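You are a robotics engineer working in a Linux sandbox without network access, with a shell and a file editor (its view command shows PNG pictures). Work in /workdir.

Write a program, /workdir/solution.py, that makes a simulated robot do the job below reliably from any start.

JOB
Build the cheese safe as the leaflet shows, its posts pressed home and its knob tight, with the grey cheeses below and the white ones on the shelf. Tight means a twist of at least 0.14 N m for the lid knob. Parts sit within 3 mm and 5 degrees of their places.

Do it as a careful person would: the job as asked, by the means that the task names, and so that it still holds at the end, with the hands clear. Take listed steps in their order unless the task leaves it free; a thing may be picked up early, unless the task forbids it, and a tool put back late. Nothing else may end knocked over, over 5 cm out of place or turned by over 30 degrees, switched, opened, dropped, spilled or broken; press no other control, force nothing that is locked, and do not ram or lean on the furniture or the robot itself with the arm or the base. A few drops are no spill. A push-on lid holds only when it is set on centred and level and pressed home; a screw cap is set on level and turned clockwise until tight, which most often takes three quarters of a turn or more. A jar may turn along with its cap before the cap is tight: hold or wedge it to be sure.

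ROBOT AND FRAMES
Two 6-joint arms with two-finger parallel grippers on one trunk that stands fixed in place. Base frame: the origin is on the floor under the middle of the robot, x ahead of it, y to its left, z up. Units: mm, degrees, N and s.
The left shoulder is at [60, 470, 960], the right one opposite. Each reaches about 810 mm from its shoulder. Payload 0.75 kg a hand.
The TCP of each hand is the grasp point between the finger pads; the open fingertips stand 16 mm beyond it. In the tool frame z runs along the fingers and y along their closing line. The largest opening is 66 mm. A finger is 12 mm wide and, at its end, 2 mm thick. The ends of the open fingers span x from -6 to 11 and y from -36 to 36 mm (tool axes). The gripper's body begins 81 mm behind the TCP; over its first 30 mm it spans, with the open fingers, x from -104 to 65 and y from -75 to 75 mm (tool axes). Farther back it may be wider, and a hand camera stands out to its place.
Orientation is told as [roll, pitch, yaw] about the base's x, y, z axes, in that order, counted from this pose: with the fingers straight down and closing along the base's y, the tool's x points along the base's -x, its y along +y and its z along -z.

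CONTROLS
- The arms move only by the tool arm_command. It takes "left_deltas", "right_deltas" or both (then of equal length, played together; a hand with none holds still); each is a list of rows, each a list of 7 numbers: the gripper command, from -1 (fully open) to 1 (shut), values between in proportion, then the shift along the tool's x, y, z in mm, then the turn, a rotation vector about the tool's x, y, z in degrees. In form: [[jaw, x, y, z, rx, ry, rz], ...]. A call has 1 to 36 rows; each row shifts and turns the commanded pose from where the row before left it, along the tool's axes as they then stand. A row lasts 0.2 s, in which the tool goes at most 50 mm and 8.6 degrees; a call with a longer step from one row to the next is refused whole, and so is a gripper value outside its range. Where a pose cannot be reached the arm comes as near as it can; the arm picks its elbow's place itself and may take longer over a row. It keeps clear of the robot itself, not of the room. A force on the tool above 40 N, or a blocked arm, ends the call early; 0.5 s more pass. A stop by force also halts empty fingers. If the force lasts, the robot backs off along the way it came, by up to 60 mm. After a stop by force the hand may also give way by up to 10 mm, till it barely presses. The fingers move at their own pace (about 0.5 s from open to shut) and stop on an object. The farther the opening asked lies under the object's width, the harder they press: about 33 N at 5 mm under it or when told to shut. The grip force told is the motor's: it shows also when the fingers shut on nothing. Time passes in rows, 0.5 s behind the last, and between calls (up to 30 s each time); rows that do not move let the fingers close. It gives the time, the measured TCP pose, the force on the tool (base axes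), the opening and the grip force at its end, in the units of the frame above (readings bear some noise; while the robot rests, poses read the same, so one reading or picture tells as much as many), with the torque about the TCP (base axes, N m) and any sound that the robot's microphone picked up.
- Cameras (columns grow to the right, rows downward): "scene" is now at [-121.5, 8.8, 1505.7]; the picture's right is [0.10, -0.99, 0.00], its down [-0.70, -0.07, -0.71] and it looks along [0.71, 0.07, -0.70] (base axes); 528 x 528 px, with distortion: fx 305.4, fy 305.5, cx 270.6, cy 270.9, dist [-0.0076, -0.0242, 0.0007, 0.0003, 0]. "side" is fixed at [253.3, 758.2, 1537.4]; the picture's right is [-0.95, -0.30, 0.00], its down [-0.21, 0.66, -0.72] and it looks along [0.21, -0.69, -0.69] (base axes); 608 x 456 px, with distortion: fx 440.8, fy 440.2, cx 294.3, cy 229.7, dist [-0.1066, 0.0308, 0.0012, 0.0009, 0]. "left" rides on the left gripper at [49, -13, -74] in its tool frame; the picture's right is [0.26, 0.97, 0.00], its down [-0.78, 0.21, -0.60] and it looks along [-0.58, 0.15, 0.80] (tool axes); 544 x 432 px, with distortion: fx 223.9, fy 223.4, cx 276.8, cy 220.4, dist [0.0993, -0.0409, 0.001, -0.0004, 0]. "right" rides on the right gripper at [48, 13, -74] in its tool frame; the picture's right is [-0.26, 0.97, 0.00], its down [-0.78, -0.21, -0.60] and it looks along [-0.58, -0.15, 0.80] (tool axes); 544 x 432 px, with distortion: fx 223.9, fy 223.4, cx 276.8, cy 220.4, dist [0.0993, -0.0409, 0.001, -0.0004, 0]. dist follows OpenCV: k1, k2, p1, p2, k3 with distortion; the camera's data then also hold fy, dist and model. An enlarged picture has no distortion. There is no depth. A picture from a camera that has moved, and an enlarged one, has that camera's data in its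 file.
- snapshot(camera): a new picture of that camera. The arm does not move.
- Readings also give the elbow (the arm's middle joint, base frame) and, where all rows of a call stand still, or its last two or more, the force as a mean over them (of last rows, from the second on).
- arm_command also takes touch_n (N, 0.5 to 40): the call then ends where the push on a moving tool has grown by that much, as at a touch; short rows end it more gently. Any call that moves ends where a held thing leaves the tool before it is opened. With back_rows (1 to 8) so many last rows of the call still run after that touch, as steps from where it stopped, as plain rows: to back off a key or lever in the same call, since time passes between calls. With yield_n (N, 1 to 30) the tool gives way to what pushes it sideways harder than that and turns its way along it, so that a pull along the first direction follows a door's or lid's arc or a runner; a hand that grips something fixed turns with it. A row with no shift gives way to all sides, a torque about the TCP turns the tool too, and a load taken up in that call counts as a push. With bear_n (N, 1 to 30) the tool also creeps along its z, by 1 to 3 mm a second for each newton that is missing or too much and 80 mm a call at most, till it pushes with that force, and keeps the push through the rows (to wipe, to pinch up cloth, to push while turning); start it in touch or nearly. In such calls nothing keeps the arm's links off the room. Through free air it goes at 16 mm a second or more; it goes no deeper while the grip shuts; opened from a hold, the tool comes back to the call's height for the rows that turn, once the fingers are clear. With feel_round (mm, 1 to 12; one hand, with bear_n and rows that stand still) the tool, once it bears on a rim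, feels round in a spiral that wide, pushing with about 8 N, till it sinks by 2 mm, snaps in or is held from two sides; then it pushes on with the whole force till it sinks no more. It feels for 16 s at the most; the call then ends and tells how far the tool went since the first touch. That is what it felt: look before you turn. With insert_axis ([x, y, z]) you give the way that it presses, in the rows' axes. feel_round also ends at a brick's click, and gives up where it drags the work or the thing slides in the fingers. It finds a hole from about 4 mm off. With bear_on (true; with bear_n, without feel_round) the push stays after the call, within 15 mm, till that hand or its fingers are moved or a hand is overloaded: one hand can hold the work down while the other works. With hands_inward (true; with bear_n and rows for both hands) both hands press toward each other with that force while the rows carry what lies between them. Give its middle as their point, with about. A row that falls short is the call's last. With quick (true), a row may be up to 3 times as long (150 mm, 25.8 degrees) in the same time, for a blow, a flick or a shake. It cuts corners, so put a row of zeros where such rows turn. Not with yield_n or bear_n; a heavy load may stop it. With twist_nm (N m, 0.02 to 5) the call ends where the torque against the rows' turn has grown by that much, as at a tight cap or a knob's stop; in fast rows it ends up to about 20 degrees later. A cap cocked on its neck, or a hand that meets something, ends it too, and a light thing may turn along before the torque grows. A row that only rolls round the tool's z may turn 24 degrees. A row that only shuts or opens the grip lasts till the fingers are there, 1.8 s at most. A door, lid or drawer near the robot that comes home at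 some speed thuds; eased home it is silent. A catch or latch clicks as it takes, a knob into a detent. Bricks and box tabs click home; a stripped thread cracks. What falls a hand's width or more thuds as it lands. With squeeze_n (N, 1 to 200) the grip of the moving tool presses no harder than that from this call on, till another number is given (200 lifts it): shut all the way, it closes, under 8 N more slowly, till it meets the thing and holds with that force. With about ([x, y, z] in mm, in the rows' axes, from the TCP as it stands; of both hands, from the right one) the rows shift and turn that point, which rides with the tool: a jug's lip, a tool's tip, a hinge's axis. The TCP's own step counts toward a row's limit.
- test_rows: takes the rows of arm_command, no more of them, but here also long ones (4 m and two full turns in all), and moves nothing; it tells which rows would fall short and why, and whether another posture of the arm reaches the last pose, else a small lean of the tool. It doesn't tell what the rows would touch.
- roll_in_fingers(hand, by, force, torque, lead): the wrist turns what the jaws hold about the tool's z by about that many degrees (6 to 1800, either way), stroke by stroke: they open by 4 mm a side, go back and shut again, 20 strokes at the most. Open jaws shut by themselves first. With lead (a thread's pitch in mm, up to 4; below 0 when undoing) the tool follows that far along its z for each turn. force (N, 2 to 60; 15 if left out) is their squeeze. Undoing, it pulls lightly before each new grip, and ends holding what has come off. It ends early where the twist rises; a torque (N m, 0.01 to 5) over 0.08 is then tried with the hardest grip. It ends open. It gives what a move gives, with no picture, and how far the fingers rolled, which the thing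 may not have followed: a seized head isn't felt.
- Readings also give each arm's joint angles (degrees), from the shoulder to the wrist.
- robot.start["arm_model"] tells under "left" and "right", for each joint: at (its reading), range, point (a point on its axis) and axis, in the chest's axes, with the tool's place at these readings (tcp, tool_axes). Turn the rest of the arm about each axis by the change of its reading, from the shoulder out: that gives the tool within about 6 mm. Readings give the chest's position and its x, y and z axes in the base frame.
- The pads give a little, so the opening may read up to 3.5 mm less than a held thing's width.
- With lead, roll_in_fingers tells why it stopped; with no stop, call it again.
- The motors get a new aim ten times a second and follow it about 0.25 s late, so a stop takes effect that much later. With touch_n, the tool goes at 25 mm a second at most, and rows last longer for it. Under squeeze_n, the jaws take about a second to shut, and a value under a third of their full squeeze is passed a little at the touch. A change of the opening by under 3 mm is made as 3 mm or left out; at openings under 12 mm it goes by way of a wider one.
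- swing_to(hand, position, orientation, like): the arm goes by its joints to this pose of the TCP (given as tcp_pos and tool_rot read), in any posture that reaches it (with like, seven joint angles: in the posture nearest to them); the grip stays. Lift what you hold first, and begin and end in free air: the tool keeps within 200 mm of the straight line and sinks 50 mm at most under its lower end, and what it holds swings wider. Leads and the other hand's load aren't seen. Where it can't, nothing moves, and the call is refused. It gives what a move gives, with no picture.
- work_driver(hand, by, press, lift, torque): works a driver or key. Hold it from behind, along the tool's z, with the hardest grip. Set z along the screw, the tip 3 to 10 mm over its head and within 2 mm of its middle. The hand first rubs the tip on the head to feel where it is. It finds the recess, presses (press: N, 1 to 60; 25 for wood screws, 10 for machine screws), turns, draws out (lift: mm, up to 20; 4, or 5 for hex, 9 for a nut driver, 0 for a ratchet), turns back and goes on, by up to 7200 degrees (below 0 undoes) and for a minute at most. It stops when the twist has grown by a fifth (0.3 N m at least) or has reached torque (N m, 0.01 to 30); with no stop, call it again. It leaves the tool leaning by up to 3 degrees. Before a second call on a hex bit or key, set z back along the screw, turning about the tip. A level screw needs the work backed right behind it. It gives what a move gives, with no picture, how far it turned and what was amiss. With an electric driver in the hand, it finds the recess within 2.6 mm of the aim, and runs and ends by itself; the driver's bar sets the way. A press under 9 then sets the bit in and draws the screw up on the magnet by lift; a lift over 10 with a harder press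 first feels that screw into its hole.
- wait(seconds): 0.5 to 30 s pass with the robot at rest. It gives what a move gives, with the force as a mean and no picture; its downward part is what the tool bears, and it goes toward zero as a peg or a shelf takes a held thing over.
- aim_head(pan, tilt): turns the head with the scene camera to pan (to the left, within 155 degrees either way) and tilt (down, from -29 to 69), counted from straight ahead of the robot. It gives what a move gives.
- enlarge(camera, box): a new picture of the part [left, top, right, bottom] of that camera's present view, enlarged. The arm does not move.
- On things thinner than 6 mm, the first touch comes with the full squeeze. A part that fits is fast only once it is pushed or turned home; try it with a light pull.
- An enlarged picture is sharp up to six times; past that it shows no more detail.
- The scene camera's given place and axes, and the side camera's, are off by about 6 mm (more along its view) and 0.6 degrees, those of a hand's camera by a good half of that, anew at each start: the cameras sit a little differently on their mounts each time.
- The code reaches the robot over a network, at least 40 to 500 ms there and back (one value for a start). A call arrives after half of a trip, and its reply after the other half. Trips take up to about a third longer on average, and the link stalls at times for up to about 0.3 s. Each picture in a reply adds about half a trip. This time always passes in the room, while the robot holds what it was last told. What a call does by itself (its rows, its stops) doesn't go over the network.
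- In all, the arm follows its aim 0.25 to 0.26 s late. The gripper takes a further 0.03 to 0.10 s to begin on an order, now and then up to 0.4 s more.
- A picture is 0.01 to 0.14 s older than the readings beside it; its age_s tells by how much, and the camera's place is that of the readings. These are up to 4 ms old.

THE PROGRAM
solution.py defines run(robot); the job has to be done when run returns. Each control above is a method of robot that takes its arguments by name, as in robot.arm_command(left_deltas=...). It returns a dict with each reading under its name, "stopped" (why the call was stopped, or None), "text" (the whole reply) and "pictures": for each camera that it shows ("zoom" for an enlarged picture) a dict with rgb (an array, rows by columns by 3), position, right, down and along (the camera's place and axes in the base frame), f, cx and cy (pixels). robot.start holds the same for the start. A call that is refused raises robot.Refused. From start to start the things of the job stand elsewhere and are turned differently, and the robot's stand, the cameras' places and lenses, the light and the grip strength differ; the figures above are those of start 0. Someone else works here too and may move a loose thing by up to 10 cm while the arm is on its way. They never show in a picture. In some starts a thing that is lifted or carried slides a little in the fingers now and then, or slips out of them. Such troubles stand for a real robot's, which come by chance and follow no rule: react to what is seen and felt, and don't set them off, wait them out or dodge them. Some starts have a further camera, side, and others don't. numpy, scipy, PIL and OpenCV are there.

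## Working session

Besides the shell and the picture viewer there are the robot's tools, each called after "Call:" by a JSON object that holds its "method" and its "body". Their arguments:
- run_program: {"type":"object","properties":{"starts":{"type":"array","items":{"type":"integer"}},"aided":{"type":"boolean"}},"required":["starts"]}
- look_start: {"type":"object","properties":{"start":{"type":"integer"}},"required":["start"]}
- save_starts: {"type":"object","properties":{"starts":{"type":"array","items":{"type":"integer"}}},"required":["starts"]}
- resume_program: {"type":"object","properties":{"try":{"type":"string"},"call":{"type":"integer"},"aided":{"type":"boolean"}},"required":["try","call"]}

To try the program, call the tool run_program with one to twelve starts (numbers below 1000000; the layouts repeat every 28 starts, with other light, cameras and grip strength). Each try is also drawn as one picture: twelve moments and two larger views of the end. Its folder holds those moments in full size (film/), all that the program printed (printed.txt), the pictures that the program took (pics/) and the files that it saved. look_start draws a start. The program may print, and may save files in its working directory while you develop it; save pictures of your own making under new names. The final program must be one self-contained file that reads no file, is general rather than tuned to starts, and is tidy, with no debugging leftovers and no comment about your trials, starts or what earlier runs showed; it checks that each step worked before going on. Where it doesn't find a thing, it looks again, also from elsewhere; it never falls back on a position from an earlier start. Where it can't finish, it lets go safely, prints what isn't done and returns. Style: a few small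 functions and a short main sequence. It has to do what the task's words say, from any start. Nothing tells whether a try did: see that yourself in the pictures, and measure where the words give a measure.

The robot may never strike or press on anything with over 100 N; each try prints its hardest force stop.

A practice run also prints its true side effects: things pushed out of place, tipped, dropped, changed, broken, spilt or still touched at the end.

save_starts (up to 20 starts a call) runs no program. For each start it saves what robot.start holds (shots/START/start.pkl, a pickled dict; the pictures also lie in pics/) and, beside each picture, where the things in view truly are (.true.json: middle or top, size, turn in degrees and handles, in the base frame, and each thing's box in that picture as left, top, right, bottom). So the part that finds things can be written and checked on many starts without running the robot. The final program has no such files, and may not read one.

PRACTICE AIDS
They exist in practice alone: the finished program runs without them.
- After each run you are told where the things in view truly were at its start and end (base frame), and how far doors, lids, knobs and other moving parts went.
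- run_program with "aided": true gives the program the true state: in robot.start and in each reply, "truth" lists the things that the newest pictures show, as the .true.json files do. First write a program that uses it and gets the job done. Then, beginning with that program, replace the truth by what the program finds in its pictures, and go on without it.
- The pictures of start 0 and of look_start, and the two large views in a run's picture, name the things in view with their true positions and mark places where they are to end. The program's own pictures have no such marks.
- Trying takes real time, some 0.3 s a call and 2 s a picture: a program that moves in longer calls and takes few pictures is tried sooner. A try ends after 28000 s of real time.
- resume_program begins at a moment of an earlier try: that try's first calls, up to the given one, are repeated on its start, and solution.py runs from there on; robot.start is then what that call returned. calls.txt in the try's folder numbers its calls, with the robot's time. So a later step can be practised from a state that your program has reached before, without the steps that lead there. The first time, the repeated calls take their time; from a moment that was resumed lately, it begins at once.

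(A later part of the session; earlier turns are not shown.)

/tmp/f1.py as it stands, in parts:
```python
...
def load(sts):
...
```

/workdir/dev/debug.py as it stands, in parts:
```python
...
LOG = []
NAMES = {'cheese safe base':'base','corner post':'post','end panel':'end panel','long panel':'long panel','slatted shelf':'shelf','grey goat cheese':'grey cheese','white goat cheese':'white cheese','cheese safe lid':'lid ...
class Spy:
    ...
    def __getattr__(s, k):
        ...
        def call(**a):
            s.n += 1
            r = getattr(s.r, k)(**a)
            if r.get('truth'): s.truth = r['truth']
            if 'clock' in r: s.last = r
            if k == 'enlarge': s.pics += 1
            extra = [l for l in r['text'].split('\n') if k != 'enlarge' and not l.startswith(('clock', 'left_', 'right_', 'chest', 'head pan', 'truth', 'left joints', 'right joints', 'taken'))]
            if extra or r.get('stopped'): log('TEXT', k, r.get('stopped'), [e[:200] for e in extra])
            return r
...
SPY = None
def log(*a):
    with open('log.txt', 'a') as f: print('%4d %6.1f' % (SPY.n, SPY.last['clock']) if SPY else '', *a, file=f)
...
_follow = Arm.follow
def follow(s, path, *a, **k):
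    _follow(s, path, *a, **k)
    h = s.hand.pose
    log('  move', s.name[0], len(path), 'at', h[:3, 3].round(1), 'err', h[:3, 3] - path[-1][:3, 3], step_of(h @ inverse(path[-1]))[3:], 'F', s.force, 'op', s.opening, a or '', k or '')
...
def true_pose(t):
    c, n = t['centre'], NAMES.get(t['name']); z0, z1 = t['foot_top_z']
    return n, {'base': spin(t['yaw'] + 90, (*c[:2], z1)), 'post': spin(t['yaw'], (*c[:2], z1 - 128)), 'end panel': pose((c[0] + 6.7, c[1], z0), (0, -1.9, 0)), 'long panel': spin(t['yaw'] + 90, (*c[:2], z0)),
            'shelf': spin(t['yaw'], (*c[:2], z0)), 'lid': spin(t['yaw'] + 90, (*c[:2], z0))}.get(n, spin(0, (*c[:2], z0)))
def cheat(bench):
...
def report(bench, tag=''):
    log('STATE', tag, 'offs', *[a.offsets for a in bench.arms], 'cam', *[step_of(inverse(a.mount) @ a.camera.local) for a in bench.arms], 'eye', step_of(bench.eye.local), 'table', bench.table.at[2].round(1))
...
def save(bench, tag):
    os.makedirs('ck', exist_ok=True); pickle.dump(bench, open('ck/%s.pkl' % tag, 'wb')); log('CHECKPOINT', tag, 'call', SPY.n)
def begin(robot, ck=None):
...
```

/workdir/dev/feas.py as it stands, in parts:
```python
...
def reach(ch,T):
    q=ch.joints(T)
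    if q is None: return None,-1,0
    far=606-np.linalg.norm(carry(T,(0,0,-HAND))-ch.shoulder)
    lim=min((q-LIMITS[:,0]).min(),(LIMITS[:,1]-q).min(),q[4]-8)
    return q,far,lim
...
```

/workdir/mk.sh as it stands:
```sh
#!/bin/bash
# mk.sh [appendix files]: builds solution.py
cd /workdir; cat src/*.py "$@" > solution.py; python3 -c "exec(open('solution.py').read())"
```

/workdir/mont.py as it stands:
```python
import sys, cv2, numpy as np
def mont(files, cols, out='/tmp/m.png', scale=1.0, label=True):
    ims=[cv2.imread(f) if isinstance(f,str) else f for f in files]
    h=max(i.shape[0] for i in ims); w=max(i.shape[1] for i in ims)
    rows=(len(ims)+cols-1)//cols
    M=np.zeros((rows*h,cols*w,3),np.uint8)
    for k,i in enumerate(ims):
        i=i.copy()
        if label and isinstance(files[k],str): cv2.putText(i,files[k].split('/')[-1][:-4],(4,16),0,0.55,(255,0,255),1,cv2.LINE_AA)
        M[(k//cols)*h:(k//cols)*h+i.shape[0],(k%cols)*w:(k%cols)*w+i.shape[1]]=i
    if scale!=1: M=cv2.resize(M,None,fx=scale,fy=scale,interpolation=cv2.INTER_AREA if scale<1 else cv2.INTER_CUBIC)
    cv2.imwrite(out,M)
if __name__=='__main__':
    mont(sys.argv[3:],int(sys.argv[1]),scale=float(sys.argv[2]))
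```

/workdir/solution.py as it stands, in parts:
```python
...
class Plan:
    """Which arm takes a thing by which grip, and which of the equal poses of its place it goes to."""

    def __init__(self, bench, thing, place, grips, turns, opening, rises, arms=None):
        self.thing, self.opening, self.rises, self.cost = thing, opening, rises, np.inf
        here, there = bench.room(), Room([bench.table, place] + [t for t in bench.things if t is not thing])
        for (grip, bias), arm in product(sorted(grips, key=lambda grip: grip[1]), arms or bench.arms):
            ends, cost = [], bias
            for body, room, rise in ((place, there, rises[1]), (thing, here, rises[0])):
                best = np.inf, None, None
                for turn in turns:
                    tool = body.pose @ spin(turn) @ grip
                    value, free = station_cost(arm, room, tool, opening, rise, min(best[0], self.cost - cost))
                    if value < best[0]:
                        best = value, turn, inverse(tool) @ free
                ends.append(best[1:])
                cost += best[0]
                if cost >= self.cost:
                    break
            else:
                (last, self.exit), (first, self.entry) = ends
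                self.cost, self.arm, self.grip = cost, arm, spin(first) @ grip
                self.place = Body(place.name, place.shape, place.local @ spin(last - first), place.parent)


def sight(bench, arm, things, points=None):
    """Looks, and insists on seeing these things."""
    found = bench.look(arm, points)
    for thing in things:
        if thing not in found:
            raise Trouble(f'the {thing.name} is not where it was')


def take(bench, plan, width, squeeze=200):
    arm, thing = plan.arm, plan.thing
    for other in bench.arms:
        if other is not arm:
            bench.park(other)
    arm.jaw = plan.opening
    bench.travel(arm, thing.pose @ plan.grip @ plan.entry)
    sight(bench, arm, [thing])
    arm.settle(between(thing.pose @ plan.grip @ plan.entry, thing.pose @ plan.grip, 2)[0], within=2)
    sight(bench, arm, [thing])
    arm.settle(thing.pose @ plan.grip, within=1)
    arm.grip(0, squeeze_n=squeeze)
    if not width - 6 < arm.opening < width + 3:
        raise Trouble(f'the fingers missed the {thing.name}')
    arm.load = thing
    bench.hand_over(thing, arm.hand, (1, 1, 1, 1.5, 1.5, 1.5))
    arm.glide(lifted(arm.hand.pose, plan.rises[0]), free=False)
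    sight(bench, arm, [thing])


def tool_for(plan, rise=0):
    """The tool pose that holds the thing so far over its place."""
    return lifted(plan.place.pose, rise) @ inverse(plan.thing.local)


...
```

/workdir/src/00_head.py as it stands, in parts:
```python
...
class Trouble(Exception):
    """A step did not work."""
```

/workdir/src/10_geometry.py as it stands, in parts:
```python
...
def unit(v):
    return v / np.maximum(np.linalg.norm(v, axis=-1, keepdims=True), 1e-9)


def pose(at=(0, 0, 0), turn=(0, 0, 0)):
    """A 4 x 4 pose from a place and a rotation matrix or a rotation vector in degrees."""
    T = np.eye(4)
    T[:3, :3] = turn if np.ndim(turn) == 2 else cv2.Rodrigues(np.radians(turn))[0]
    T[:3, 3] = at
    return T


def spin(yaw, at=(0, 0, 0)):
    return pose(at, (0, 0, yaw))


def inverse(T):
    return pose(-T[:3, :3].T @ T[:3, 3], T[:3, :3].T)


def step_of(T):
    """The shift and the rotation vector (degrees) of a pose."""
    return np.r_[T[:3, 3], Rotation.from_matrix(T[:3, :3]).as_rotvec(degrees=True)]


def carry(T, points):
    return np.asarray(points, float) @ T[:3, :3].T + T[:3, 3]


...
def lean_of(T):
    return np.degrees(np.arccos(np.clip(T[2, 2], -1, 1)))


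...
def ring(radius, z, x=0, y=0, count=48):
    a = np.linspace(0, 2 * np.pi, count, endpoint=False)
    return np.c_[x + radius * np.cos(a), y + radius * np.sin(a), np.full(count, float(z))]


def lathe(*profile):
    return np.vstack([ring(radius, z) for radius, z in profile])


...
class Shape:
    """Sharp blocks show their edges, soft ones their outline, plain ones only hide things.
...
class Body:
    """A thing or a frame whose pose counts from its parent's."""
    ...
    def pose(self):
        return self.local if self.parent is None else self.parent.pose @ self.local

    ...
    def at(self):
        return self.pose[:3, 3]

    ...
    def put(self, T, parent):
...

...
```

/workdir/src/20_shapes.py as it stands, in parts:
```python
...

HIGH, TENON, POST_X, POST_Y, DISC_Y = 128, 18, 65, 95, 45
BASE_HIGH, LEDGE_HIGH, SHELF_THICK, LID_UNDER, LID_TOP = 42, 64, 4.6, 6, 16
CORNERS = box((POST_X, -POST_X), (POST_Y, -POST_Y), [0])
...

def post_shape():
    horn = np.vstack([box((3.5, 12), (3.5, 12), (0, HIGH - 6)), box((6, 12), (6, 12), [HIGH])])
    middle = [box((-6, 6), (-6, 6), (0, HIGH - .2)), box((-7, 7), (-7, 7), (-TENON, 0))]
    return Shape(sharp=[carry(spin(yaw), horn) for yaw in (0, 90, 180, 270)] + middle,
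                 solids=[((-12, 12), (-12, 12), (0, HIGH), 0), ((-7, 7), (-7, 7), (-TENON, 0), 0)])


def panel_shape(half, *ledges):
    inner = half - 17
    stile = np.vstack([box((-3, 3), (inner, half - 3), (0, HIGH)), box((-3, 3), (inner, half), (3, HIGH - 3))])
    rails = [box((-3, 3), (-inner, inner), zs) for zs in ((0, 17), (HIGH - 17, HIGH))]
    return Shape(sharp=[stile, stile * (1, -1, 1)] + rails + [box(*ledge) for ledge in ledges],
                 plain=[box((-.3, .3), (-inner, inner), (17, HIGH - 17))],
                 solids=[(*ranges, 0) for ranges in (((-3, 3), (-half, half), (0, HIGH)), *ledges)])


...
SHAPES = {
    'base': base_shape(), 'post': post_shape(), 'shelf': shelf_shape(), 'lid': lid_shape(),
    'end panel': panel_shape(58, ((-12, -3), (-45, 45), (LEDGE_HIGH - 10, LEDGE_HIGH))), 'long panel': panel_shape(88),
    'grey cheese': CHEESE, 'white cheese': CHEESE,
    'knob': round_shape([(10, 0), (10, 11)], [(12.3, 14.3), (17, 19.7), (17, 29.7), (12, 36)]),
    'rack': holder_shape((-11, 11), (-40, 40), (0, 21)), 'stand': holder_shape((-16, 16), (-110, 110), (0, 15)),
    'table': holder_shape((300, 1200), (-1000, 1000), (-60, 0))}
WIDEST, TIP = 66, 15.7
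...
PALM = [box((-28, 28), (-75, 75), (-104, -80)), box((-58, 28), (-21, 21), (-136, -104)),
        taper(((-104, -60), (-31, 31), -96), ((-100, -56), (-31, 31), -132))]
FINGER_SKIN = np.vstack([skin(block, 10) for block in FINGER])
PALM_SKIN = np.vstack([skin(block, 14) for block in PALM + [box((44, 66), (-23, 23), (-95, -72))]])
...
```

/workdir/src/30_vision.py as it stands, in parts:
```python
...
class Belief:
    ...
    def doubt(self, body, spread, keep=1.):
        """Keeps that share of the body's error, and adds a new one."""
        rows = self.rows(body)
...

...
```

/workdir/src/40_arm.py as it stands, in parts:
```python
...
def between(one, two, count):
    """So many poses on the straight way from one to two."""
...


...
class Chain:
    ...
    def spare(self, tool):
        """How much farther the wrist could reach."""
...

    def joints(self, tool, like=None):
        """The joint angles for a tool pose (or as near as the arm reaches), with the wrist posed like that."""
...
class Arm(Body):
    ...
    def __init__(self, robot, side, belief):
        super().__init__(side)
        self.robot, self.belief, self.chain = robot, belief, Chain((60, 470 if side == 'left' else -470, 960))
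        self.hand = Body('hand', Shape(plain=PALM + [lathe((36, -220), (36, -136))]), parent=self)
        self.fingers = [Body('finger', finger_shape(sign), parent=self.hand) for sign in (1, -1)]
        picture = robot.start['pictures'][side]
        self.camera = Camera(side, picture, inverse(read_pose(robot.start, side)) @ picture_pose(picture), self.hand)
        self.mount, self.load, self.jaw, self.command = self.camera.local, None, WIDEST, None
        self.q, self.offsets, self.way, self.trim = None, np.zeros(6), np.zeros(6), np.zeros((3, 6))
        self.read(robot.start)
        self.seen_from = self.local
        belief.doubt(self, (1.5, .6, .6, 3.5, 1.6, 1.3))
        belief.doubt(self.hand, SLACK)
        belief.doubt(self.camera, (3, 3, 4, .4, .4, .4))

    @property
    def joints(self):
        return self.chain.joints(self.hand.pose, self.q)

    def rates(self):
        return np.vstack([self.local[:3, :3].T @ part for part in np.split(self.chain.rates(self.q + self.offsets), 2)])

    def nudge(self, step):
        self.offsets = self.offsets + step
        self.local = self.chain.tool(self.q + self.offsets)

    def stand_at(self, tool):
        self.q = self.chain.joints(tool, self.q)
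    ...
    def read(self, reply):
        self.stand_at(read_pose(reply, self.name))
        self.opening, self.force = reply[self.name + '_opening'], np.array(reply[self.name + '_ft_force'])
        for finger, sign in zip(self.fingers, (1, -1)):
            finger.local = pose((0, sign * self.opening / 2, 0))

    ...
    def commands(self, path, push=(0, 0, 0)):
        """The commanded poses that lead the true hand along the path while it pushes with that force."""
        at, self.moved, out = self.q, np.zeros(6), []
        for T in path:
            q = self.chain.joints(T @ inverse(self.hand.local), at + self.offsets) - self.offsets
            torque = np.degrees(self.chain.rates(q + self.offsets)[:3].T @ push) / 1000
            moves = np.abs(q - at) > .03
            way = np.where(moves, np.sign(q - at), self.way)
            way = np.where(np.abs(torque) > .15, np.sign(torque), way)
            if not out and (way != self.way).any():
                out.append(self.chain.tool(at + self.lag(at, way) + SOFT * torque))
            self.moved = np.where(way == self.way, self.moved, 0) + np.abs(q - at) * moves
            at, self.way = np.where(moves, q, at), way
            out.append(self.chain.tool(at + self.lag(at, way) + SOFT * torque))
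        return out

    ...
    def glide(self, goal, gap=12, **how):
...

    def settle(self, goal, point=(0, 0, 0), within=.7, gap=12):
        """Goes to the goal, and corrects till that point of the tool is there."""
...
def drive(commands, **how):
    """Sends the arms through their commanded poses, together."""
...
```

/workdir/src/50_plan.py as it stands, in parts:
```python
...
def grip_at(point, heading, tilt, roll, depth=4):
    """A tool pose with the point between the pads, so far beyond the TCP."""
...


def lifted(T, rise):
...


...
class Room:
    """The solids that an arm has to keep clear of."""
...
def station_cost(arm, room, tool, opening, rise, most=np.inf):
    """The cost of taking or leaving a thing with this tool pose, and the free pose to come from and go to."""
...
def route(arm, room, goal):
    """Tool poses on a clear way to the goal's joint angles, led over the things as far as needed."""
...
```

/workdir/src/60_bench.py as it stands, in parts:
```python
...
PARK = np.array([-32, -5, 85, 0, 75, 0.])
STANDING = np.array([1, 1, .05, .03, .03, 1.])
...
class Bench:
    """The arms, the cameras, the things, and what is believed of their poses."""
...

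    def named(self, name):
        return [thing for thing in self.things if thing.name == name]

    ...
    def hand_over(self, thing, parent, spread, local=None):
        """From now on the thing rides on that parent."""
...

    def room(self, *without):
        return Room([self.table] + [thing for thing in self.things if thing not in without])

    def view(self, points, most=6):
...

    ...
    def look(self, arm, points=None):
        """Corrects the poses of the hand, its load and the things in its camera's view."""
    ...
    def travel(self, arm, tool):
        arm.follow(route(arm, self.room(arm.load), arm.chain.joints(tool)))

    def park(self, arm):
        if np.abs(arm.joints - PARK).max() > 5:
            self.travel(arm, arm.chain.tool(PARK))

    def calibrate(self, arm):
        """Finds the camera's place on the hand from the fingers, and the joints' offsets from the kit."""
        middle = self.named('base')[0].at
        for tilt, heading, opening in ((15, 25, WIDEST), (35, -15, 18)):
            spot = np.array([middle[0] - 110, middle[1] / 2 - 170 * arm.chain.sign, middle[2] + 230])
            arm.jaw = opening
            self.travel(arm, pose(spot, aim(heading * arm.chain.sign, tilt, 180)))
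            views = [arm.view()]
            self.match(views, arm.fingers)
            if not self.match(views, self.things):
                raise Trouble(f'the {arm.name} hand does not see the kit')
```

View /tmp/m.png

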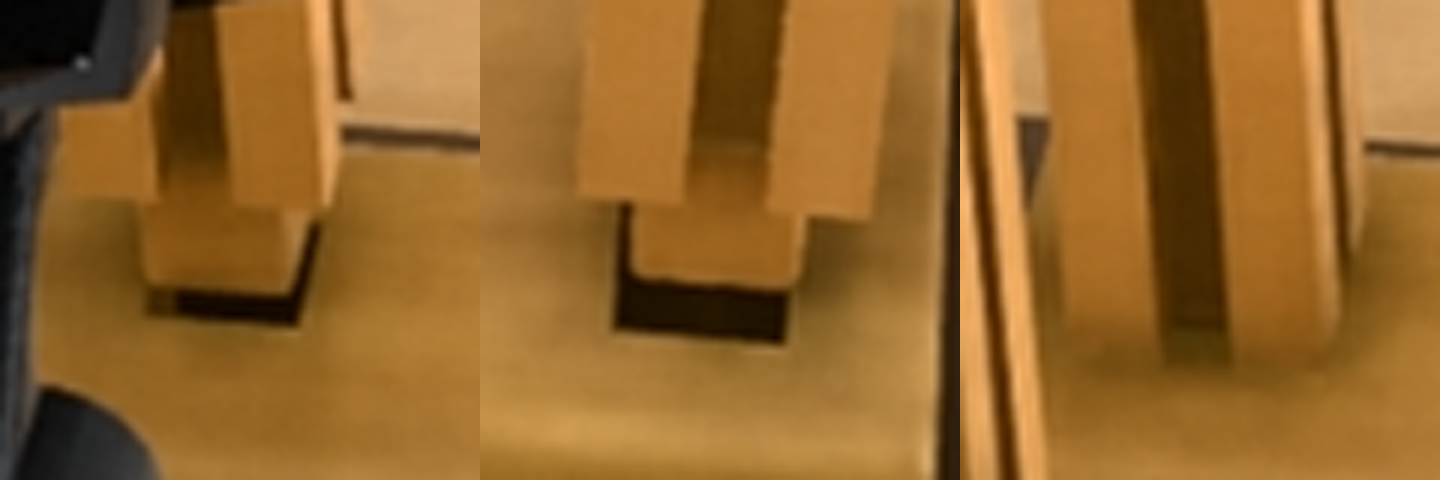

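```bash
cd /workdir; python3 - <<'EOF'
s=open('src/20_shapes.py').read()
s=s.replace("HIGH, TENON, POST_X, POST_Y, DISC_Y = 128, 18, 65, 95, 45","POST_HIGH, TENON, HIGH, POST_X, POST_Y, DISC_Y = 130, 16, 128, 65, 95, 45")
a=s.index("def post_shape"); b=s.index("def panel_shape")
s=s[:a]+s[a:b].replace("HIGH","POST_HIGH").replace("(0, POST_HIGH - 6)","(0, POST_HIGH - 6)")+s[b:]
s=s.replace("(-110, 110), (0, 15))","(-110, 110), (0, TENON))")
s=s.replace('''FINGER_SKIN =''','''GRIPPER = Shape(plain=PALM + [lathe((36, -220), (36, -136))],
                solids=[((-104, 66), (-35, 35), (-220, -72), 0), ((-30, 30), (-75, 75), (-104, TIP), 0)])
FINGER_SKIN =''')
open('src/20_shapes.py','w').write(s)
s=open('src/40_arm.py').read()
s=s.replace("Body('hand', Shape(plain=PALM + [lathe((36, -220), (36, -136))]), parent=self)","Body('hand', GRIPPER, parent=self)")
s=s.replace("            way = np.where(np.abs(torque) > .15, np.sign(torque), way)\n","")
s=s.replace("        for finger, sign in zip(self.fingers","        self.heard += reply.get('heard') or ''\n        for finger, sign in zip(self.fingers")
s=s.replace("self.mount, self.load, self.jaw, self.command = self.camera.local, None, WIDEST, None","self.mount, self.load, self.jaw, self.command, self.heard = self.camera.local, None, WIDEST, None, ''")
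open('src/40_arm.py','w').write(s)
s=open('dev/debug.py').read()
s=s.replace("z1 - 128","z1 - 130")
s=s.replace("if extra or r.get('stopped'): log('TEXT', k, r.get('stopped'), [e[:200] for e in extra])","if extra or r.get('stopped'): log('TEXT', k, r.get('stopped'), [e[:200] for e in extra], repr(r.get('heard')))")
s=s.replace('''def follow(s, path, *a, **k):
    _follow(s, path, *a, **k)
''','''MOVES = []
def follow(s, path, *a, **k):
    q0, c0, t0, tr = s.q.copy(), s.chain.joints(s.command, s.q), SPY.last['clock'], s.trim.copy()
    _follow(s, path, *a, **k)
    MOVES.append(dict(n=SPY.n, side=s.name, q0=q0, c0=c0, q1=s.q.copy(), c1=s.chain.joints(s.command, s.q), way=s.way, moved=s.moved, trim=tr, k=k, a=a, len=len(path), F=s.force, dt=SPY.last['clock'] - t0,
        want=s.chain.joints(path[-1] @ inverse(s.hand.local), s.q) - s.offsets, load=s.load and s.load.name))
''')
s+='''_match = Bench.match
def match(s, views, seen):
    out = _match(s, views, seen)
    os.makedirs('views', exist_ok=True)
    for v in views:
        bodies = s.things + [p for a in s.arms for p in (a.hand, *a.fingers)]
        pickle.dump(dict(name=v.name, rgb=cv2.imencode('.jpg', v.rgb[..., ::-1], [1, 97])[1], f=v.f, cx=v.centre[0], cy=v.centre[1], T=v.pose, bodies=[(b.name, b.pose, b.parent.name) for b in bodies], truth=SPY.truth), open('views/%04d.pkl' % v.n, 'wb'))
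    return out
Bench.match = match
def truth(*names): log('TRUTH', [(NAMES[t['name']], *t['centre'], t['tilt'], t['yaw']) for t in SPY.truth or [] if NAMES.get(t['name']) in names])
def finish():
    pickle.dump(MOVES, open('moves.pkl', 'wb'))
'''
open('dev/debug.py','w').write(s)
EOF
cat > src/70_skills.py <<'EOF'
# ---------------------------------------------------------------- taking and leaving things

class Kind:
    """How a part is handled. Grips are (tool pose on the part, cost); turns are its symmetries.

    It comes free of its holder after a lift by out, and meets the rim of its place at the height rim.
    """

    def __init__(self, grips, turns, width, opening, out, rim, squeeze=200):
        self.grips, self.turns = sorted(grips, key=lambda grip: grip[1]), turns
        self.width, self.opening, self.out, self.rim, self.squeeze = width, opening, out, rim, squeeze


def leaning(points, headings, tilts, rolls=(180, 0)):
    """Grips from these points, headings and tilts; those with the camera on top see more and are preferred."""
    return [(grip_at(point, heading, tilt, roll), cost + (roll == 0))
            for (point, cost), heading, tilt, roll in product(points, headings, tilts, rolls)]


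QUARTERS = range(0, 360, 90)
POST = Kind(leaning([((0, 0, z), z / 200) for z in (60, 85, 110)], [0], range(30, 81, 10), [180]), QUARTERS, 24, 44, 28, TENON)
POST_FOOT = Kind(leaning([((0, 0, z), z / 30) for z in (25, 45, 65)], QUARTERS, range(30, 81, 10)), [0], 24, 44, 0, 0)
ROUND = Kind(leaning([((0, 0, 17), 0)], [0], range(12, 70, 8)), range(0, 360, 10), 49, 64, 40, 0, squeeze=4)
KINDS = {'post': POST, 'grey cheese': ROUND, 'white cheese': ROUND}


class Plan:
    """Which arm takes a thing by which grip, and which of the equal poses of its place it goes to."""

    def __init__(self, bench, thing, place, kind=None, arms=None):
        self.thing, self.kind, self.cost = thing, kind or KINDS[thing.name], np.inf
        ends = (place, bench.room(thing, extra=[place]), self.kind.rim + 20), (thing, bench.room(), self.kind.out)
        for (grip, cost), arm in product(self.kind.grips, arms or bench.arms):
            found = []
            for body, room, rise in ends:
                best = np.inf, None, None
                for turn in self.kind.turns:
                    tool = body.pose @ spin(turn) @ grip
                    value, free = station_cost(arm, room, tool, self.kind.opening, rise, min(best[0], self.cost - cost))
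                    if value < best[0]:
                        best = value, turn, inverse(tool) @ free
                found.append(best[1:])
                cost += best[0]
                if cost >= self.cost:
                    break
            else:
                (last, self.exit), (first, self.entry) = found
                self.cost, self.arm, self.grip = cost, arm, spin(first) @ grip
                self.place = Body(place.name, place.shape, place.local @ spin(last - first), place.parent)

    def tool(self, rise=0, aside=(0, 0)):
        """The tool pose that holds the thing so far over its place."""
        return pose((*aside, rise)) @ self.place.pose @ inverse(self.thing.local)

    def height(self):
        return self.thing.at[2] - self.place.at[2]


def sight(bench, arm, things, points=None):
    """Looks, and insists on seeing these things."""
    found = bench.look(arm, points)
    for thing in things:
        if thing not in found:
            raise Trouble(f'the {thing.name} is not where it was')


def grasp(bench, plan):
    arm, thing, kind = plan.arm, plan.thing, plan.kind
    arm.jaw = kind.opening
    bench.travel(arm, thing.pose @ plan.grip @ plan.entry)
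    sight(bench, arm, [thing])
    arm.settle(thing.pose @ plan.grip @ between(plan.entry, np.eye(4), 2)[0], within=2.5)
    sight(bench, arm, [thing])
    arm.settle(thing.pose @ plan.grip, within=1.2)
    arm.grip(0, squeeze_n=kind.squeeze)
    if not kind.width - 6 < arm.opening < kind.width + 3:
        raise Trouble(f'the fingers missed the {thing.name}')


def take(bench, plan):
    arm, thing = plan.arm, plan.thing
    bench.park(*[other for other in bench.arms if other is not arm])
    grasp(bench, plan)
    arm.load = thing
    bench.hand_over(thing, arm.hand, (1, 1, 1, 1.5, 1.5, 1.5))
    arm.glide(lifted(arm.hand.pose, plan.kind.out), free=False)
    sight(bench, arm, [thing])


def line_up(bench, plan):
    """Brings the held thing just over the rim of its place."""
    arm, thing, rim = plan.arm, plan.thing, plan.kind.rim
    bench.travel(arm, plan.tool(rim + 20))
    for rise, within in ((rim + 9, 2), (rim + 4, .8)):
        sight(bench, arm, [thing, plan.place.parent])
        arm.settle(plan.tool(rise), thing.local[:3, 3], within)


def feel_in(bench, plan):
    """Lowers the held thing past the rim; while it sits on the rim, it circles under a light push."""
    arm, rim = plan.arm, plan.kind.rim
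    arm.glide(plan.tool(rim - 5), gap=4, free=False)
    for radius in (0, 1, 1.7, 2.4, 3.2, 4):
        if radius:
            circle = [plan.tool(plan.height(), aside) for aside in ring(radius, 0, count=12)[:, :2]]
            arm.follow(circle + [plan.tool(plan.height() - 1)], push=(0, 0, -3), free=False)
        if plan.height() < rim - 3:
            return
    arm.glide(plan.tool(rim + 8), free=False)
    raise Trouble(f'the {plan.thing.name} does not go in')


def press(arm, tool, forces):
    """Pushes down harder and harder till something snaps; tells whether it did."""
    arm.heard = ''
    for force in forces:
        arm.follow([tool] * 3, push=(0, 0, -force), free=False)
        if 'snap' in arm.heard:
            break
    arm.follow([arm.hand.pose], free=False)
    return 'snap' in arm.heard


def leave(bench, plan, spread):
    arm, thing = plan.arm, plan.thing
    arm.grip(plan.kind.opening)
    arm.load = None
    bench.hand_over(thing, plan.place.parent, spread, plan.place.local)
    arm.glide(arm.hand.pose @ plan.exit, free=False)
    bench.look(arm)


def choose(bench, name, local, parent):
    """The best plan to bring a loose thing of that name to this place."""
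    place = Body(name, SHAPES[name], local, parent)
    plans = [Plan(bench, thing, place) for thing in bench.named(name) if thing.parent is bench.table]
    return min(plans, key=lambda plan: plan.cost)


def set_post(bench, corner):
    plan = choose(bench, 'post', pose(corner), bench.base)
    take(bench, plan)
    line_up(bench, plan)
    feel_in(bench, plan)
    plan.arm.glide(plan.tool(1), gap=5, free=False)
    press(plan.arm, plan.tool(-1), (8, 14, 19, 24))
    leave(bench, plan, (.2, .2, .5, .2, .2, .5))


def draw_near(bench, way=42):
    """Draws the base toward the robot by its two near posts, so that its far side comes within reach."""
    base, goal = bench.base, bench.base.at - (way, 0, 0)
    posts = sorted(sorted(bench.named('post'), key=lambda post: post.at[0])[:2], key=lambda post: -post.at[1])
    plans = [Plan(bench, post, Body('post', post.shape, pose((-way, 0, 0)) @ post.pose), POST_FOOT, [arm])
             for arm, post in zip(bench.arms, posts)]
    for plan in plans:
        grasp(bench, plan)
    for _ in range(3):
        shift, before = (goal - base.at) * (1, 1, 0), [arm.hand.pose for arm in bench.arms]
        if np.linalg.norm(shift) < 4:
            break
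        drive({arm: arm.commands(between(T, pose(shift) @ T, 8), 2.5 * unit(shift)) for arm, T in zip(bench.arms, before)})
        went = np.mean([arm.hand.at - T[:3, 3] for arm, T in zip(bench.arms, before)], axis=0)
        base.put(pose(went * (1, 1, 0)) @ base.pose, bench.table)
        bench.belief.doubt(base, STANDING * 2)
        bench.match([bench.view(carry(base.pose, base.shape.bounds * 1.3))], [base] + bench.named('post'))
    for plan in plans:
        plan.arm.grip(POST_FOOT.opening)
    for plan in plans:
        plan.arm.glide(plan.arm.hand.pose @ plan.exit, free=False)
        bench.look(plan.arm)


def set_cheese(bench, name, local, parent):
    plan = choose(bench, name, local, parent)
    take(bench, plan)
    line_up(bench, plan)
    sight(bench, plan.arm, [plan.thing])
    plan.arm.glide(plan.tool(-1), gap=3, free=False)
    leave(bench, plan, STANDING * 1.5)

EOF
python3 - <<'EOF'
s=open('/workdir/src/60_bench.py').read()
s=s.replace('''    def room(self, *without):
        return Room([self.table] + [thing for thing in self.things if thing not in without])
''','''    def room(self, without=None, extra=()):
        return Room([self.table, *extra] + [thing for thing in self.things if thing is not without])
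''')
s=s.replace('''        arm.follow(route(arm, self.room(arm.load), arm.chain.joints(tool)))

    def park(self, arm):
        if np.abs(arm.joints - PARK).max() > 5:
            self.travel(arm, arm.chain.tool(PARK))
''','''        room = self.room(arm.load, [other.hand for other in self.arms if other is not arm])
        arm.follow(route(arm, room, arm.chain.joints(tool)))

    def park(self, *arms):
        for arm in arms:
            if np.abs(arm.joints - PARK).max() > 5:
                self.travel(arm, arm.chain.tool(PARK))
''')
s=s.replace('''    def named(self, name):''','''    @property
    def base(self):
        return self.named('base')[0]

    def named(self, name):''')
s=s.replace("middle = self.named('base')[0].at","middle = self.base.at")
open('/workdir/src/60_bench.py','w').write(s)
s=open('/workdir/dev/debug.py').read()
s+='''def traced(name, after=None):
    fn = globals()[name]
    def wrapper(*a, **k):
        log('>', name); t = time.time()
        out = fn(*a, **k)
        if after: after(out, *a)
        return out
    globals()[name] = wrapper
def rel(plan): return step_of(inverse(plan.place.pose) @ plan.thing.pose)
def told(p, *a):
    if p.cost == np.inf: return log('PLAN none')
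    T, U = p.thing.pose @ p.grip, p.place.pose @ p.grip
    log('PLAN', p.thing.name, p.arm.name, 'cost %.1f' % p.cost, 'grip', p.grip[:3, 3], 'tilt %.0f' % (180 - lean_of(T)), 'roll', 180 * int(T[2, 0] > 0), 'head', *['%.0f' % np.degrees(np.arctan2(X[1, 2], X[0, 2])) for X in (T, U)], 'spare', *['%.0f' % p.arm.chain.spare(X) for X in (T, U)])
traced('choose', told)
for _n in ('line_up', 'feel_in', 'leave'): traced(_n, lambda out, bench, plan, *a: (log('REL', rel(plan)), truth('base', plan.thing.name)))
for _n in ('grasp', 'press'): traced(_n)
'''
open('/workdir/dev/debug.py','w').write(s)
EOF
cat > dev/exp.py <<'EOF'
def run(robot):
    bench = begin(robot)
    try:
        cheat(bench); report(bench)
        for arm in bench.arms:
            bench.calibrate(arm); report(bench); bench.park(arm)
        save(bench, 'cal')
        for corner in CORNERS:
            set_post(bench, corner); report(bench)
        save(bench, 'posts')
        draw_near(bench); truth('base'); log(bench.base.at); save(bench, 'near')
        for y in (-DISC_Y, DISC_Y):
            set_cheese(bench, 'grey cheese', pose((0, y, 0)), bench.base)
        save(bench, 'grey')
    except Exception:
        log(traceback.format_exc()); print(traceback.format_exc()[-100:])
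    finish()
EOF
./mk.sh dev/debug.py dev/exp.py
```

```text
(no output)
```

Call:
{"method": "run_program", "body": {"starts": [2], "aided": true}}

```text
start 2: the program ran to its end; ended at 397 s after 177 calls; force stops 0; side effects: none; picture: runs/015_start2/film.png
truly, at the start (base frame, mm): cheese safe base middle [560.0, 30.0, 805.0], turned -90.0 degrees; end panel middle [596.0, 250.0, 848.0], turned -90.0 degrees; long panel middle [665.0, 280.0, 848.0], turned -90.0 degrees; end panel middle [596.0, -190.0, 848.0], turned -90.0 degrees; long panel middle [665.0, -220.0, 848.0], turned -90.0 degrees; slatted shelf middle [475.0, 395.0, 805.0], turned 0.0 degrees; grey goat cheese middle [499.0, 204.0, 800.0], turned -131.0 degrees; grey goat cheese middle [422.0, 285.0, 800.0], turned -90.0 degrees; white goat cheese middle [422.0, 200.0, 800.0], turned -90.0 degrees; white goat cheese middle [510.0, 285.0, 800.0], turned -90.0 degrees; cheese safe lid middle [468.0, -265.0, 797.0], turned -90.0 degrees; corner post middle [405.0, 120.0, 857.0], turned -180.0 degrees; corner post middle [405.0, 60.0, 857.0], turned -180.0 degrees; corner post middle [405.0, 0.0, 857.0], turned -180.0 degrees; corner post middle [405.0, -60.0, 857.0], turned -180.0 degrees; lid knob middle [600.0, -395.0, 802.0], turned 153.0 degrees
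truly, at the end (base frame, mm): cheese safe base middle [515.0, 30.0, 805.0], turned -90.0 degrees; end panel middle [596.0, 250.0, 848.0], turned -90.0 degrees; long panel middle [665.0, 280.0, 848.0], turned -90.0 degrees; end panel middle [596.0, -190.0, 848.0], turned -90.0 degrees; long panel middle [665.0, -220.0, 848.0], turned -90.0 degrees; slatted shelf middle [475.0, 395.0, 805.0], turned 0.0 degrees; grey goat cheese middle [499.0, 204.0, 800.0], turned -132.0 degrees; grey goat cheese middle [456.0, 302.0, 800.0], turned -92.0 degrees; white goat cheese middle [422.0, 200.0, 800.0], turned -90.0 degrees; white goat cheese middle [510.0, 285.0, 800.0], turned -90.0 degrees; cheese safe lid middle [468.0, -265.0, 797.0], turned -90.0 degrees; corner post middle [581.0, 124.0, 883.0], turned -90.0 degrees; corner post middle [451.0, 125.0, 883.0], turned -90.0 degrees; corner post middle [449.0, -65.0, 883.0], turned 90.0 degrees; corner post middle [579.0, -66.0, 883.0], turned 89.0 degrees; lid knob middle [600.0, -395.0, 802.0], turned 153.0 degrees
e Trouble(f'the {thing.name} is not where it was')
sol.Trouble: the grey cheese is not where it was
```

```bash
cd /workdir; L=runs/015_start2/log.txt; grep -E "PLAN|REL|TRUTH|TEXT|CHECK" $L | sed 's/(.post., 405[^)]*),* *//g' | cut -c1-220; awk '/CHECKPOINT posts/{f=1} f' $L | cut -c1-240 | grep -v "^  File\|^    "
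```

```text
  23   75.5 CHECKPOINT cal call 23
  23   75.5 PLAN post left cost 1.0 grip [ 0.   -4.96 84.4 ] tilt 60 roll 180 head -90 -0 spare 221 85
  42  115.1 REL [-0.32 -0.08 19.11 -0.03  0.34 -0.05]
  42  115.1 TRUTH [('base', 560.0, 30.0, 805.0, 0, -90.0), ('post', 625.0, 126.0, 902.0, 1, -90.0), ]
  43  116.6 REL [ 0.79 -0.55  9.07 -0.26  0.04 -0.11]
  43  116.6 TRUTH [('base', 560.0, 30.0, 805.0, 0, -90.0), ('post', 625.0, 126.0, 892.0, 1, -90.0), ]
  48  123.4 TEXT arm_command None ['heard: snap'] 'snap'
  52  127.9 REL [ 0.03 -0.02 -0.01  0.05  0.09  0.06]
  52  127.9 TRUTH [('base', 560.0, 30.0, 805.0, 0, -90.0), ('post', 625.0, 125.0, 883.0, 0, -90.0), ]
  52  127.9 PLAN post right cost 1.3 grip [  0.     4.78 108.55] tilt 70 roll 180 head 90 -0 spare 198 54
  73  183.2 REL [ 0.02 -0.49 20.12 -0.05 -0.18 -0.17]
  73  183.2 TRUTH [('base', 560.0, 30.0, 805.0, 0, -90.0), ('post', 625.0, 125.0, 883.0, 0, -90.0), ('post', 625.0, -68.0, 903.0, 0, 90.0)]
  75  188.1 REL [0.43 3.68 5.53 0.63 0.3  0.19]
  75  188.1 TRUTH [('base', 560.0, 30.0, 805.0, 0, -90.0), ('post', 625.0, 125.0, 883.0, 0, -90.0), ('post', 623.0, -66.0, 889.0, 2, 90.0)]
  78  192.3 TEXT arm_command None ['heard: snap'] 'snap'
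  82  196.7 REL [ 0.05  0.05 -0.21 -0.12  0.02 -0.04]
  82  196.7 TRUTH [('base', 560.0, 30.0, 805.0, 0, -90.0), ('post', 625.0, 124.0, 883.0, 0, -90.0), ('post', 624.0, -66.0, 883.0, 0, 89.0)]
  82  196.7 PLAN post left cost 1.0 grip [ 0.   -4.96 84.4 ] tilt 60 roll 180 head -90 -0 spare 190 172
 108  256.6 REL [ 0.39  0.36 22.21  0.38 -0.11 -0.26]
 108  256.6 TRUTH [('base', 560.0, 30.0, 805.0, 0, -90.0), ('post', 625.0, 124.0, 883.0, 0, -90.0), ('post', 495.0, 126.0, 906.0, 0, -90.0), ('post', 624.0, -66.0, 883.0, 0, 89.0)]
 109  258.1 REL [ 0.84 -0.02 12.49  0.4  -0.08 -0.2 ]
 109  258.1 TRUTH [('base', 560.0, 30.0, 805.0, 0, -90.0), ('post', 625.0, 124.0, 883.0, 0, -90.0), ('post', 495.0, 125.0, 896.0, 0, -90.0), ('post', 624.0, -66.0, 883.0, 0, 89.0)]
 113  263.6 TEXT arm_command None ['heard: snap'] 'snap'
 117  267.8 REL [-0.03  0.   -0.24  0.04  0.09 -0.13]
 117  267.8 TRUTH [('base', 560.0, 30.0, 805.0, 0, -90.0), ('post', 625.0, 124.0, 883.0, 0, -90.0), ('post', 495.0, 125.0, 883.0, 0, -90.0), ('post', 624.0, -66.0, 883.0, 0, 89.0)]
 117  267.8 PLAN post right cost 1.0 grip [ 0.    4.96 59.4 ] tilt 60 roll 180 head 90 -0 spare 155 125
 139  323.1 REL [-0.2   0.02 19.45  0.02  0.35  0.09]
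 139  323.1 TRUTH [('base', 560.0, 30.0, 805.0, 0, -90.0), ('post', 625.0, 124.0, 883.0, 0, -90.0), ('post', 495.0, 125.0, 883.0, 0, -90.0), ('post', 494.0, -67.0, 902.0, 1, 89.0), ('post', 624.0, -66.0, 883.0, 0, 89.0)]
 143  334.9 REL [ 1.38  3.97  8.33  0.61 -0.08  0.33]
 143  334.9 TRUTH [('base', 559.0, 29.0, 805.0, 0, -90.0), ('post', 624.0, 123.0, 883.0, 0, -90.0), ('post', 494.0, 124.0, 883.0, 0, -90.0), ('post', 490.0, -66.0, 891.0, 3, 90.0), ('post', 623.0, -67.0, 883.0, 0, 89.0)]
 147  340.5 TEXT arm_command None ['heard: snap'] 'snap'
 151  344.6 REL [-0.05  0.03 -0.58 -0.09 -0.18  0.09]
 151  344.6 TRUTH [('base', 559.0, 29.0, 805.0, 0, -90.0), ('post', 624.0, 123.0, 883.0, 0, -90.0), ('post', 494.0, 124.0, 883.0, 0, -90.0), ('post', 493.0, -66.0, 883.0, 0, 90.0), ('post', 623.0, -67.0, 883.0, 0, 89.0)]
 151  344.6 CHECKPOINT posts call 151
 173  380.5 TRUTH [('base', 515.0, 30.0, 805.0, 0, -90.0)]
 173  380.5 CHECKPOINT near call 173
 173  380.5 PLAN grey cheese left cost 2.0 grip [-4.86 -0.86 17.79] tilt 44 roll 180 head 10 -90 spare 301 35
 151  344.6 CHECKPOINT posts call 151
 151  344.6 > grasp
 153  358.0   move l 47 at [445.3 123.  879.3] err [-1.55 -1.95  1.92] [-0.43  0.13 -0.24] F [ 0.5 -0.6  1.1] op 43.7  
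 154  358.0   fit ['l221'] base:147/0.92 end p:115/0.50 long :16/0.69 end p:23/0.70 long :26/0.85 shelf:11/0.73 grey :23/0.96 white:45/0.98 lid:8/0.62 post:13/0.77 post:141/0.99 post:50/0.82 post:103/0.86 | hand(1.4,0.1) | chi 10
 155  360.2   move l 3 at [468.4 126.4 865.6] err [-0.09  1.61  0.83] [ 0.11 -0.05 -0.2 ] F [-2.5  2.5  0. ] op 43.7  
 156  360.2   fit ['l221'] base:135/0.92 end p:128/0.50 long :13/0.46 end p:11/0.55 long :15/0.80 grey :21/0.90 white:26/0.92 post:15/0.73 post:175/0.93 post:16/0.75 post:80/0.76 |  | chi 5
 157  362.1   move l 3 at [489.6 125.4 851.6] err [-0.52  0.81 -0.65] [ 0.37 -0.08 -0.38] F [-0.6  2.   0.8] op 43.7  
 158  363.3 > grasp
 159  364.6   move r 2 at [445.8 -65.5 878.5] err [-0.4  -0.01  1.58] [-0.04 -0.06 -0.06] F [0.1 1.1 1.1] op 44.0  
 160  364.6   fit ['r221'] base:137/0.94 end p:29/0.90 long :26/0.92 end p:117/0.65 long :22/0.82 lid:42/0.90 post:124/0.92 post:28/0.89 post:161/0.99 post:15/0.80 | hand(1.4,0.3) | chi 15
 161  366.7   move r 3 at [468.3 -65.7 864.7] err [ 0.36 -0.26  0.68] [-0.1  -0.07 -0.07] F [-1.6 -1.6  1.6] op 44.0  
 162  366.7   fit ['r221'] base:135/0.90 end p:21/0.86 long :15/0.87 end p:124/0.63 long :32/0.94 lid:40/0.93 post:105/0.93 post:18/0.78 post:178/0.98 post:16/0.94 | hand(0.7,0.1) post(0.1,0.5) | chi 9
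 163  368.5   move r 3 at [489.1 -64.8 850.2] err [-0.54  0.57 -1.1 ] [0.01 0.06 0.12] F [-2.5 -1.3  1.5] op 44.0  
 164  369.6   move r 1 at [490.1 -64.8 852.3] err [0.39 0.49 0.96] [ 0.02 -0.25 -0.09] F [-0.2  1.  -2.3] op 44.0  
 167  373.3   fit ['s1356'] base:126/0.96 post:134/0.86 post:117/0.94 post:109/0.87 post:115/0.90 | base(1.5,0.2) | chi 2
 170  378.1   move l 5 at [402.  124.7 879.7] err [0.37 0.43 1.88] [-0.2  -0.11 -0.06] F [ 1.3 -1.9 -0.4] op 43.7  {'free': False}
 171  378.1   fit ['l221'] base:136/0.92 end p:68/0.69 long :8/0.88 end p:34/0.71 shelf:43/0.88 grey :36/0.72 grey :16/0.94 white:7/1.00 white:43/0.95 lid:12/0.83 post:12/0.75 post:132/0.94 post:11/0.91 post:105/0.87 | hand(1.5,0.2) | chi 6
 172  380.5   move r 5 at [398.5 -63.8 878.1] err [-1.16 -0.63  0.55] [ 0.15 -0.17  0.2 ] F [ 1.2  2.4 -1.2] op 43.7  {'free': False}
 173  380.5   fit ['r221'] base:146/0.94 end p:69/0.78 end p:56/0.62 long :9/0.56 grey :8/0.75 white:16/0.75 lid:50/0.98 post:137/0.93 post:75/1.00 post:140/0.97 post:13/0.92 | hand(1.3,0.2) | chi 6
 173  380.5 TRUTH [('base', 515.0, 30.0, 805.0, 0, -90.0)]
 173  380.5 [515.33  29.59 827.6 ]
 173  380.5 CHECKPOINT near call 173
 173  380.5 > choose
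 173  380.5 PLAN grey cheese left cost 2.0 grip [-4.86 -0.86 17.79] tilt 44 roll 180 head 10 -90 spare 301 35
 175  393.9   move r 51 at [ 411.1 -688.3 1135.3] err [0.42 0.78 0.16] [-0.09 -0.24  0.15] F [ 0.6 -0.1 -1.7] op 43.7  
 175  393.9 > grasp
 176  396.6   move l 9 at [384.5 278.5 842.6] err [1.27 0.13 3.26] [-0.32 -0.17  0.11] F [ 1.4 -1.3 -1.4] op 63.9  
 177  396.6   fit ['l221'] base:54/0.91 end p:16/0.31 shelf:220/0.91 grey :48/0.67 grey :47/0.00 white:24/1.00 white:43/0.81 post:4/0.75 |  | chi 2
 177  396.6   fit ['l221'] base:52/0.94 shelf:220/0.89 grey :48/0.67 white:24/1.00 white:41/0.80 |  | chi 1
 177  396.6 Traceback (most recent call last):
sol.Trouble: the grey cheese is not where it was
```

```bash
cd /workdir; L=runs/015_start2/log.txt; awk '$1>=60 && $1<=76' $L | cut -c1-240; ls runs/015_start2/ov | tr '\n' ' '; python3 mont.py 2 0.8 runs/015_start2/ov/0{071,138}.jpg
```

```text
  60  156.8   move r 3 at [404.8 -65.2 912.8] err [ 0.08 -0.03  2.24] [-0.11  0.06 -0.19] F [-1.5 -1.2  0.6] op 43.7  
  61  157.8   move r 1 at [406.  -64.  910.7] err [1.24 1.1  0.14] [-0.12 -0.11 -0.05] F [-2.3 -0.8  1. ] op 43.7  
  62  158.8   move r 1 at [405.9 -64.5 910.5] err [ 1.16  0.66 -0.04] [ 0.1   0.06 -0.36] F [ 2.6  1.  -2.4] op 43.7  
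  63  159.9   move r 1 at [403.8 -65.  910.6] err [-0.93  0.15  0.02] [0.11 0.28 0.1 ] F [ 2.3  0.9 -2.3] op 43.7  
  65  162.6   move r 3 at [404.7 -65.2 937.9] err [ 1.01  0.15 -0.65] [-0.14  0.19 -0.2 ] F [-0.4  0.2 -2.1] op 22.9  {'free': False}
  66  162.6   fit ['r221'] post:139/0.76 | post(1.1,1.0) | chi 1
  66  162.6   fit ['r221'] base:109/0.86 end p:67/0.60 long :18/0.94 shelf:56/0.66 grey :15/0.47 grey :10/0.90 white:12/0.92 white:14/0.93 lid:13/1.00 post:100/0.99 post:45/0.53 post:34/0.41 |  | chi 1
  66  162.6 > line_up
  68  179.1   move r 40 at [619.6 -64.7 970.4] err [ 0.21  0.35 -1.12] [ 0.28  0.11 -0.01] F [ 1.3 -0.2  0.8] op 22.9  
  69  179.1   fit ['r221'] post:138/0.80 | post(1.3,0.7) | chi 3
  69  179.1   fit ['r221'] base:64/0.97 end p:6/1.00 long :14/0.57 end p:8/1.00 long :81/0.99 post:40/0.80 | right(1.3,0.2) hand(1.0,0.5) | chi 2
  70  180.7   move r 1 at [619.4 -66.  959.1] err [ 0.02 -0.87 -1.31] [-0.24  0.17  0.17] F [-2.8 -3.1 -0.2] op 22.9  
  71  180.7   fit ['r221'] post:140/0.83 | post(0.7,0.5) | chi 1
  71  180.7   fit ['r221'] base:61/0.98 end p:7/1.00 long :18/0.56 end p:13/1.00 long :86/0.98 post:45/0.96 |  | chi 1
  72  182.2   move r 1 at [619.3 -65.6 955. ] err [ 0.02 -0.28 -0.42] [ 0.36  0.34 -0.01] F [-2.4 -3.9  0.8] op 22.9  
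  73  183.2   move r 1 at [619.7 -65.6 955.6] err [ 0.39 -0.32  0.12] [ 0.18 -0.05 -0.17] F [-1.7 -1.8  0. ] op 22.9  
  73  183.2 REL [ 0.02 -0.49 20.12 -0.05 -0.18 -0.17]
  73  183.2 TRUTH [('base', 560.0, 30.0, 805.0, 0, -90.0), ('post', 625.0, 125.0, 883.0, 0, -90.0), ('post', 405.0, 60.0, 857.0, 0, -180.0), ('post', 405.0, 0.0, 857.0, 0, -180.0), ('post', 625.0, -68.0, 903.0, 0, 90.0)]
  73  183.2 > feel_in
  74  184.7   move r 3 at [618.3 -64.3 949.4] err [-1.    0.96  2.89] [ 0.07 -0.1   0.1 ] F [-1.7 -1.8  4.6] op 22.9  {'free': False}
  75  188.1   move r 13 at [616.8 -64.3 941. ] err [-2.5   0.99 -7.32] [-0.3   0.63  0.19] F [1.9 1.9 1.1] op 22.9  {'push': (0, 0, -3), 'free': False}
  75  188.1 REL [0.43 3.68 5.53 0.63 0.3  0.19]
  75  188.1 TRUTH [('base', 560.0, 30.0, 805.0, 0, -90.0), ('post', 625.0, 125.0, 883.0, 0, -90.0), ('post', 405.0, 60.0, 857.0, 0, 180.0), ('post', 405.0, 0.0, 857.0, 0, 180.0), ('post', 623.0, -66.0, 889.0, 2, 90.0)]
  76  189.4   move r 2 at [617.1 -63.6 937. ] err [-2.14  1.72  0.56] [-0.38  0.18  0.55] F [-2.2 -0.6  2.7] op 22.9  {'free': False}
  76  189.4 > press
0007.jpg 0008.jpg 0009.jpg 0012.jpg 0014.jpg 0019.jpg 0021.jpg 0026.jpg 0028.jpg 0032.jpg 0035.jpg 0037.jpg 0052.jpg 0057.jpg 0059.jpg 0066.jpg 0069.jpg 0071.jpg 0082.jpg 0087.jpg 0089.jpg 0097.jpg 0100.jpg 0103.jpg 0117.jpg 0122.jpg 0124.jpg 0128.jpg 0131.jpg 0134.jpg 0151.jpg 0154.jpg 0156.jpg 0160.jpg 0162.jpg 0167.jpg 0171.jpg 0173.jpg 0177.jpg [ WARN:0@0.012] global loadsave.cpp:275 findDecoder imread_('runs/015_start2/ov/0138.jpg'): can't open/read file: check file path/integrity
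Traceback (most recent call last):
  File "/workdir/mont.py", line 14, in <module>
    mont(sys.argv[3:],int(sys.argv[1]),scale=float(sys.argv[2]))
    ~~~~^^^^^^^^^^^^^^^^^^^^^^^^^^^^^^^^^^^^^^^^^^^^^^^^^^^^^^^^
  File "/workdir/mont.py", line 4, in mont
    h=max(i.shape[0] for i in ims); w=max(i.shape[1] for i in ims)
  File "/workdir/mont.py", line 4, in <genexpr>
    h=max(i.shape[0] for i in ims); w=max(i.shape[1] for i in ims)
          ^^^^^^^
AttributeError: 'NoneType' object has no attribute 'shape'
```

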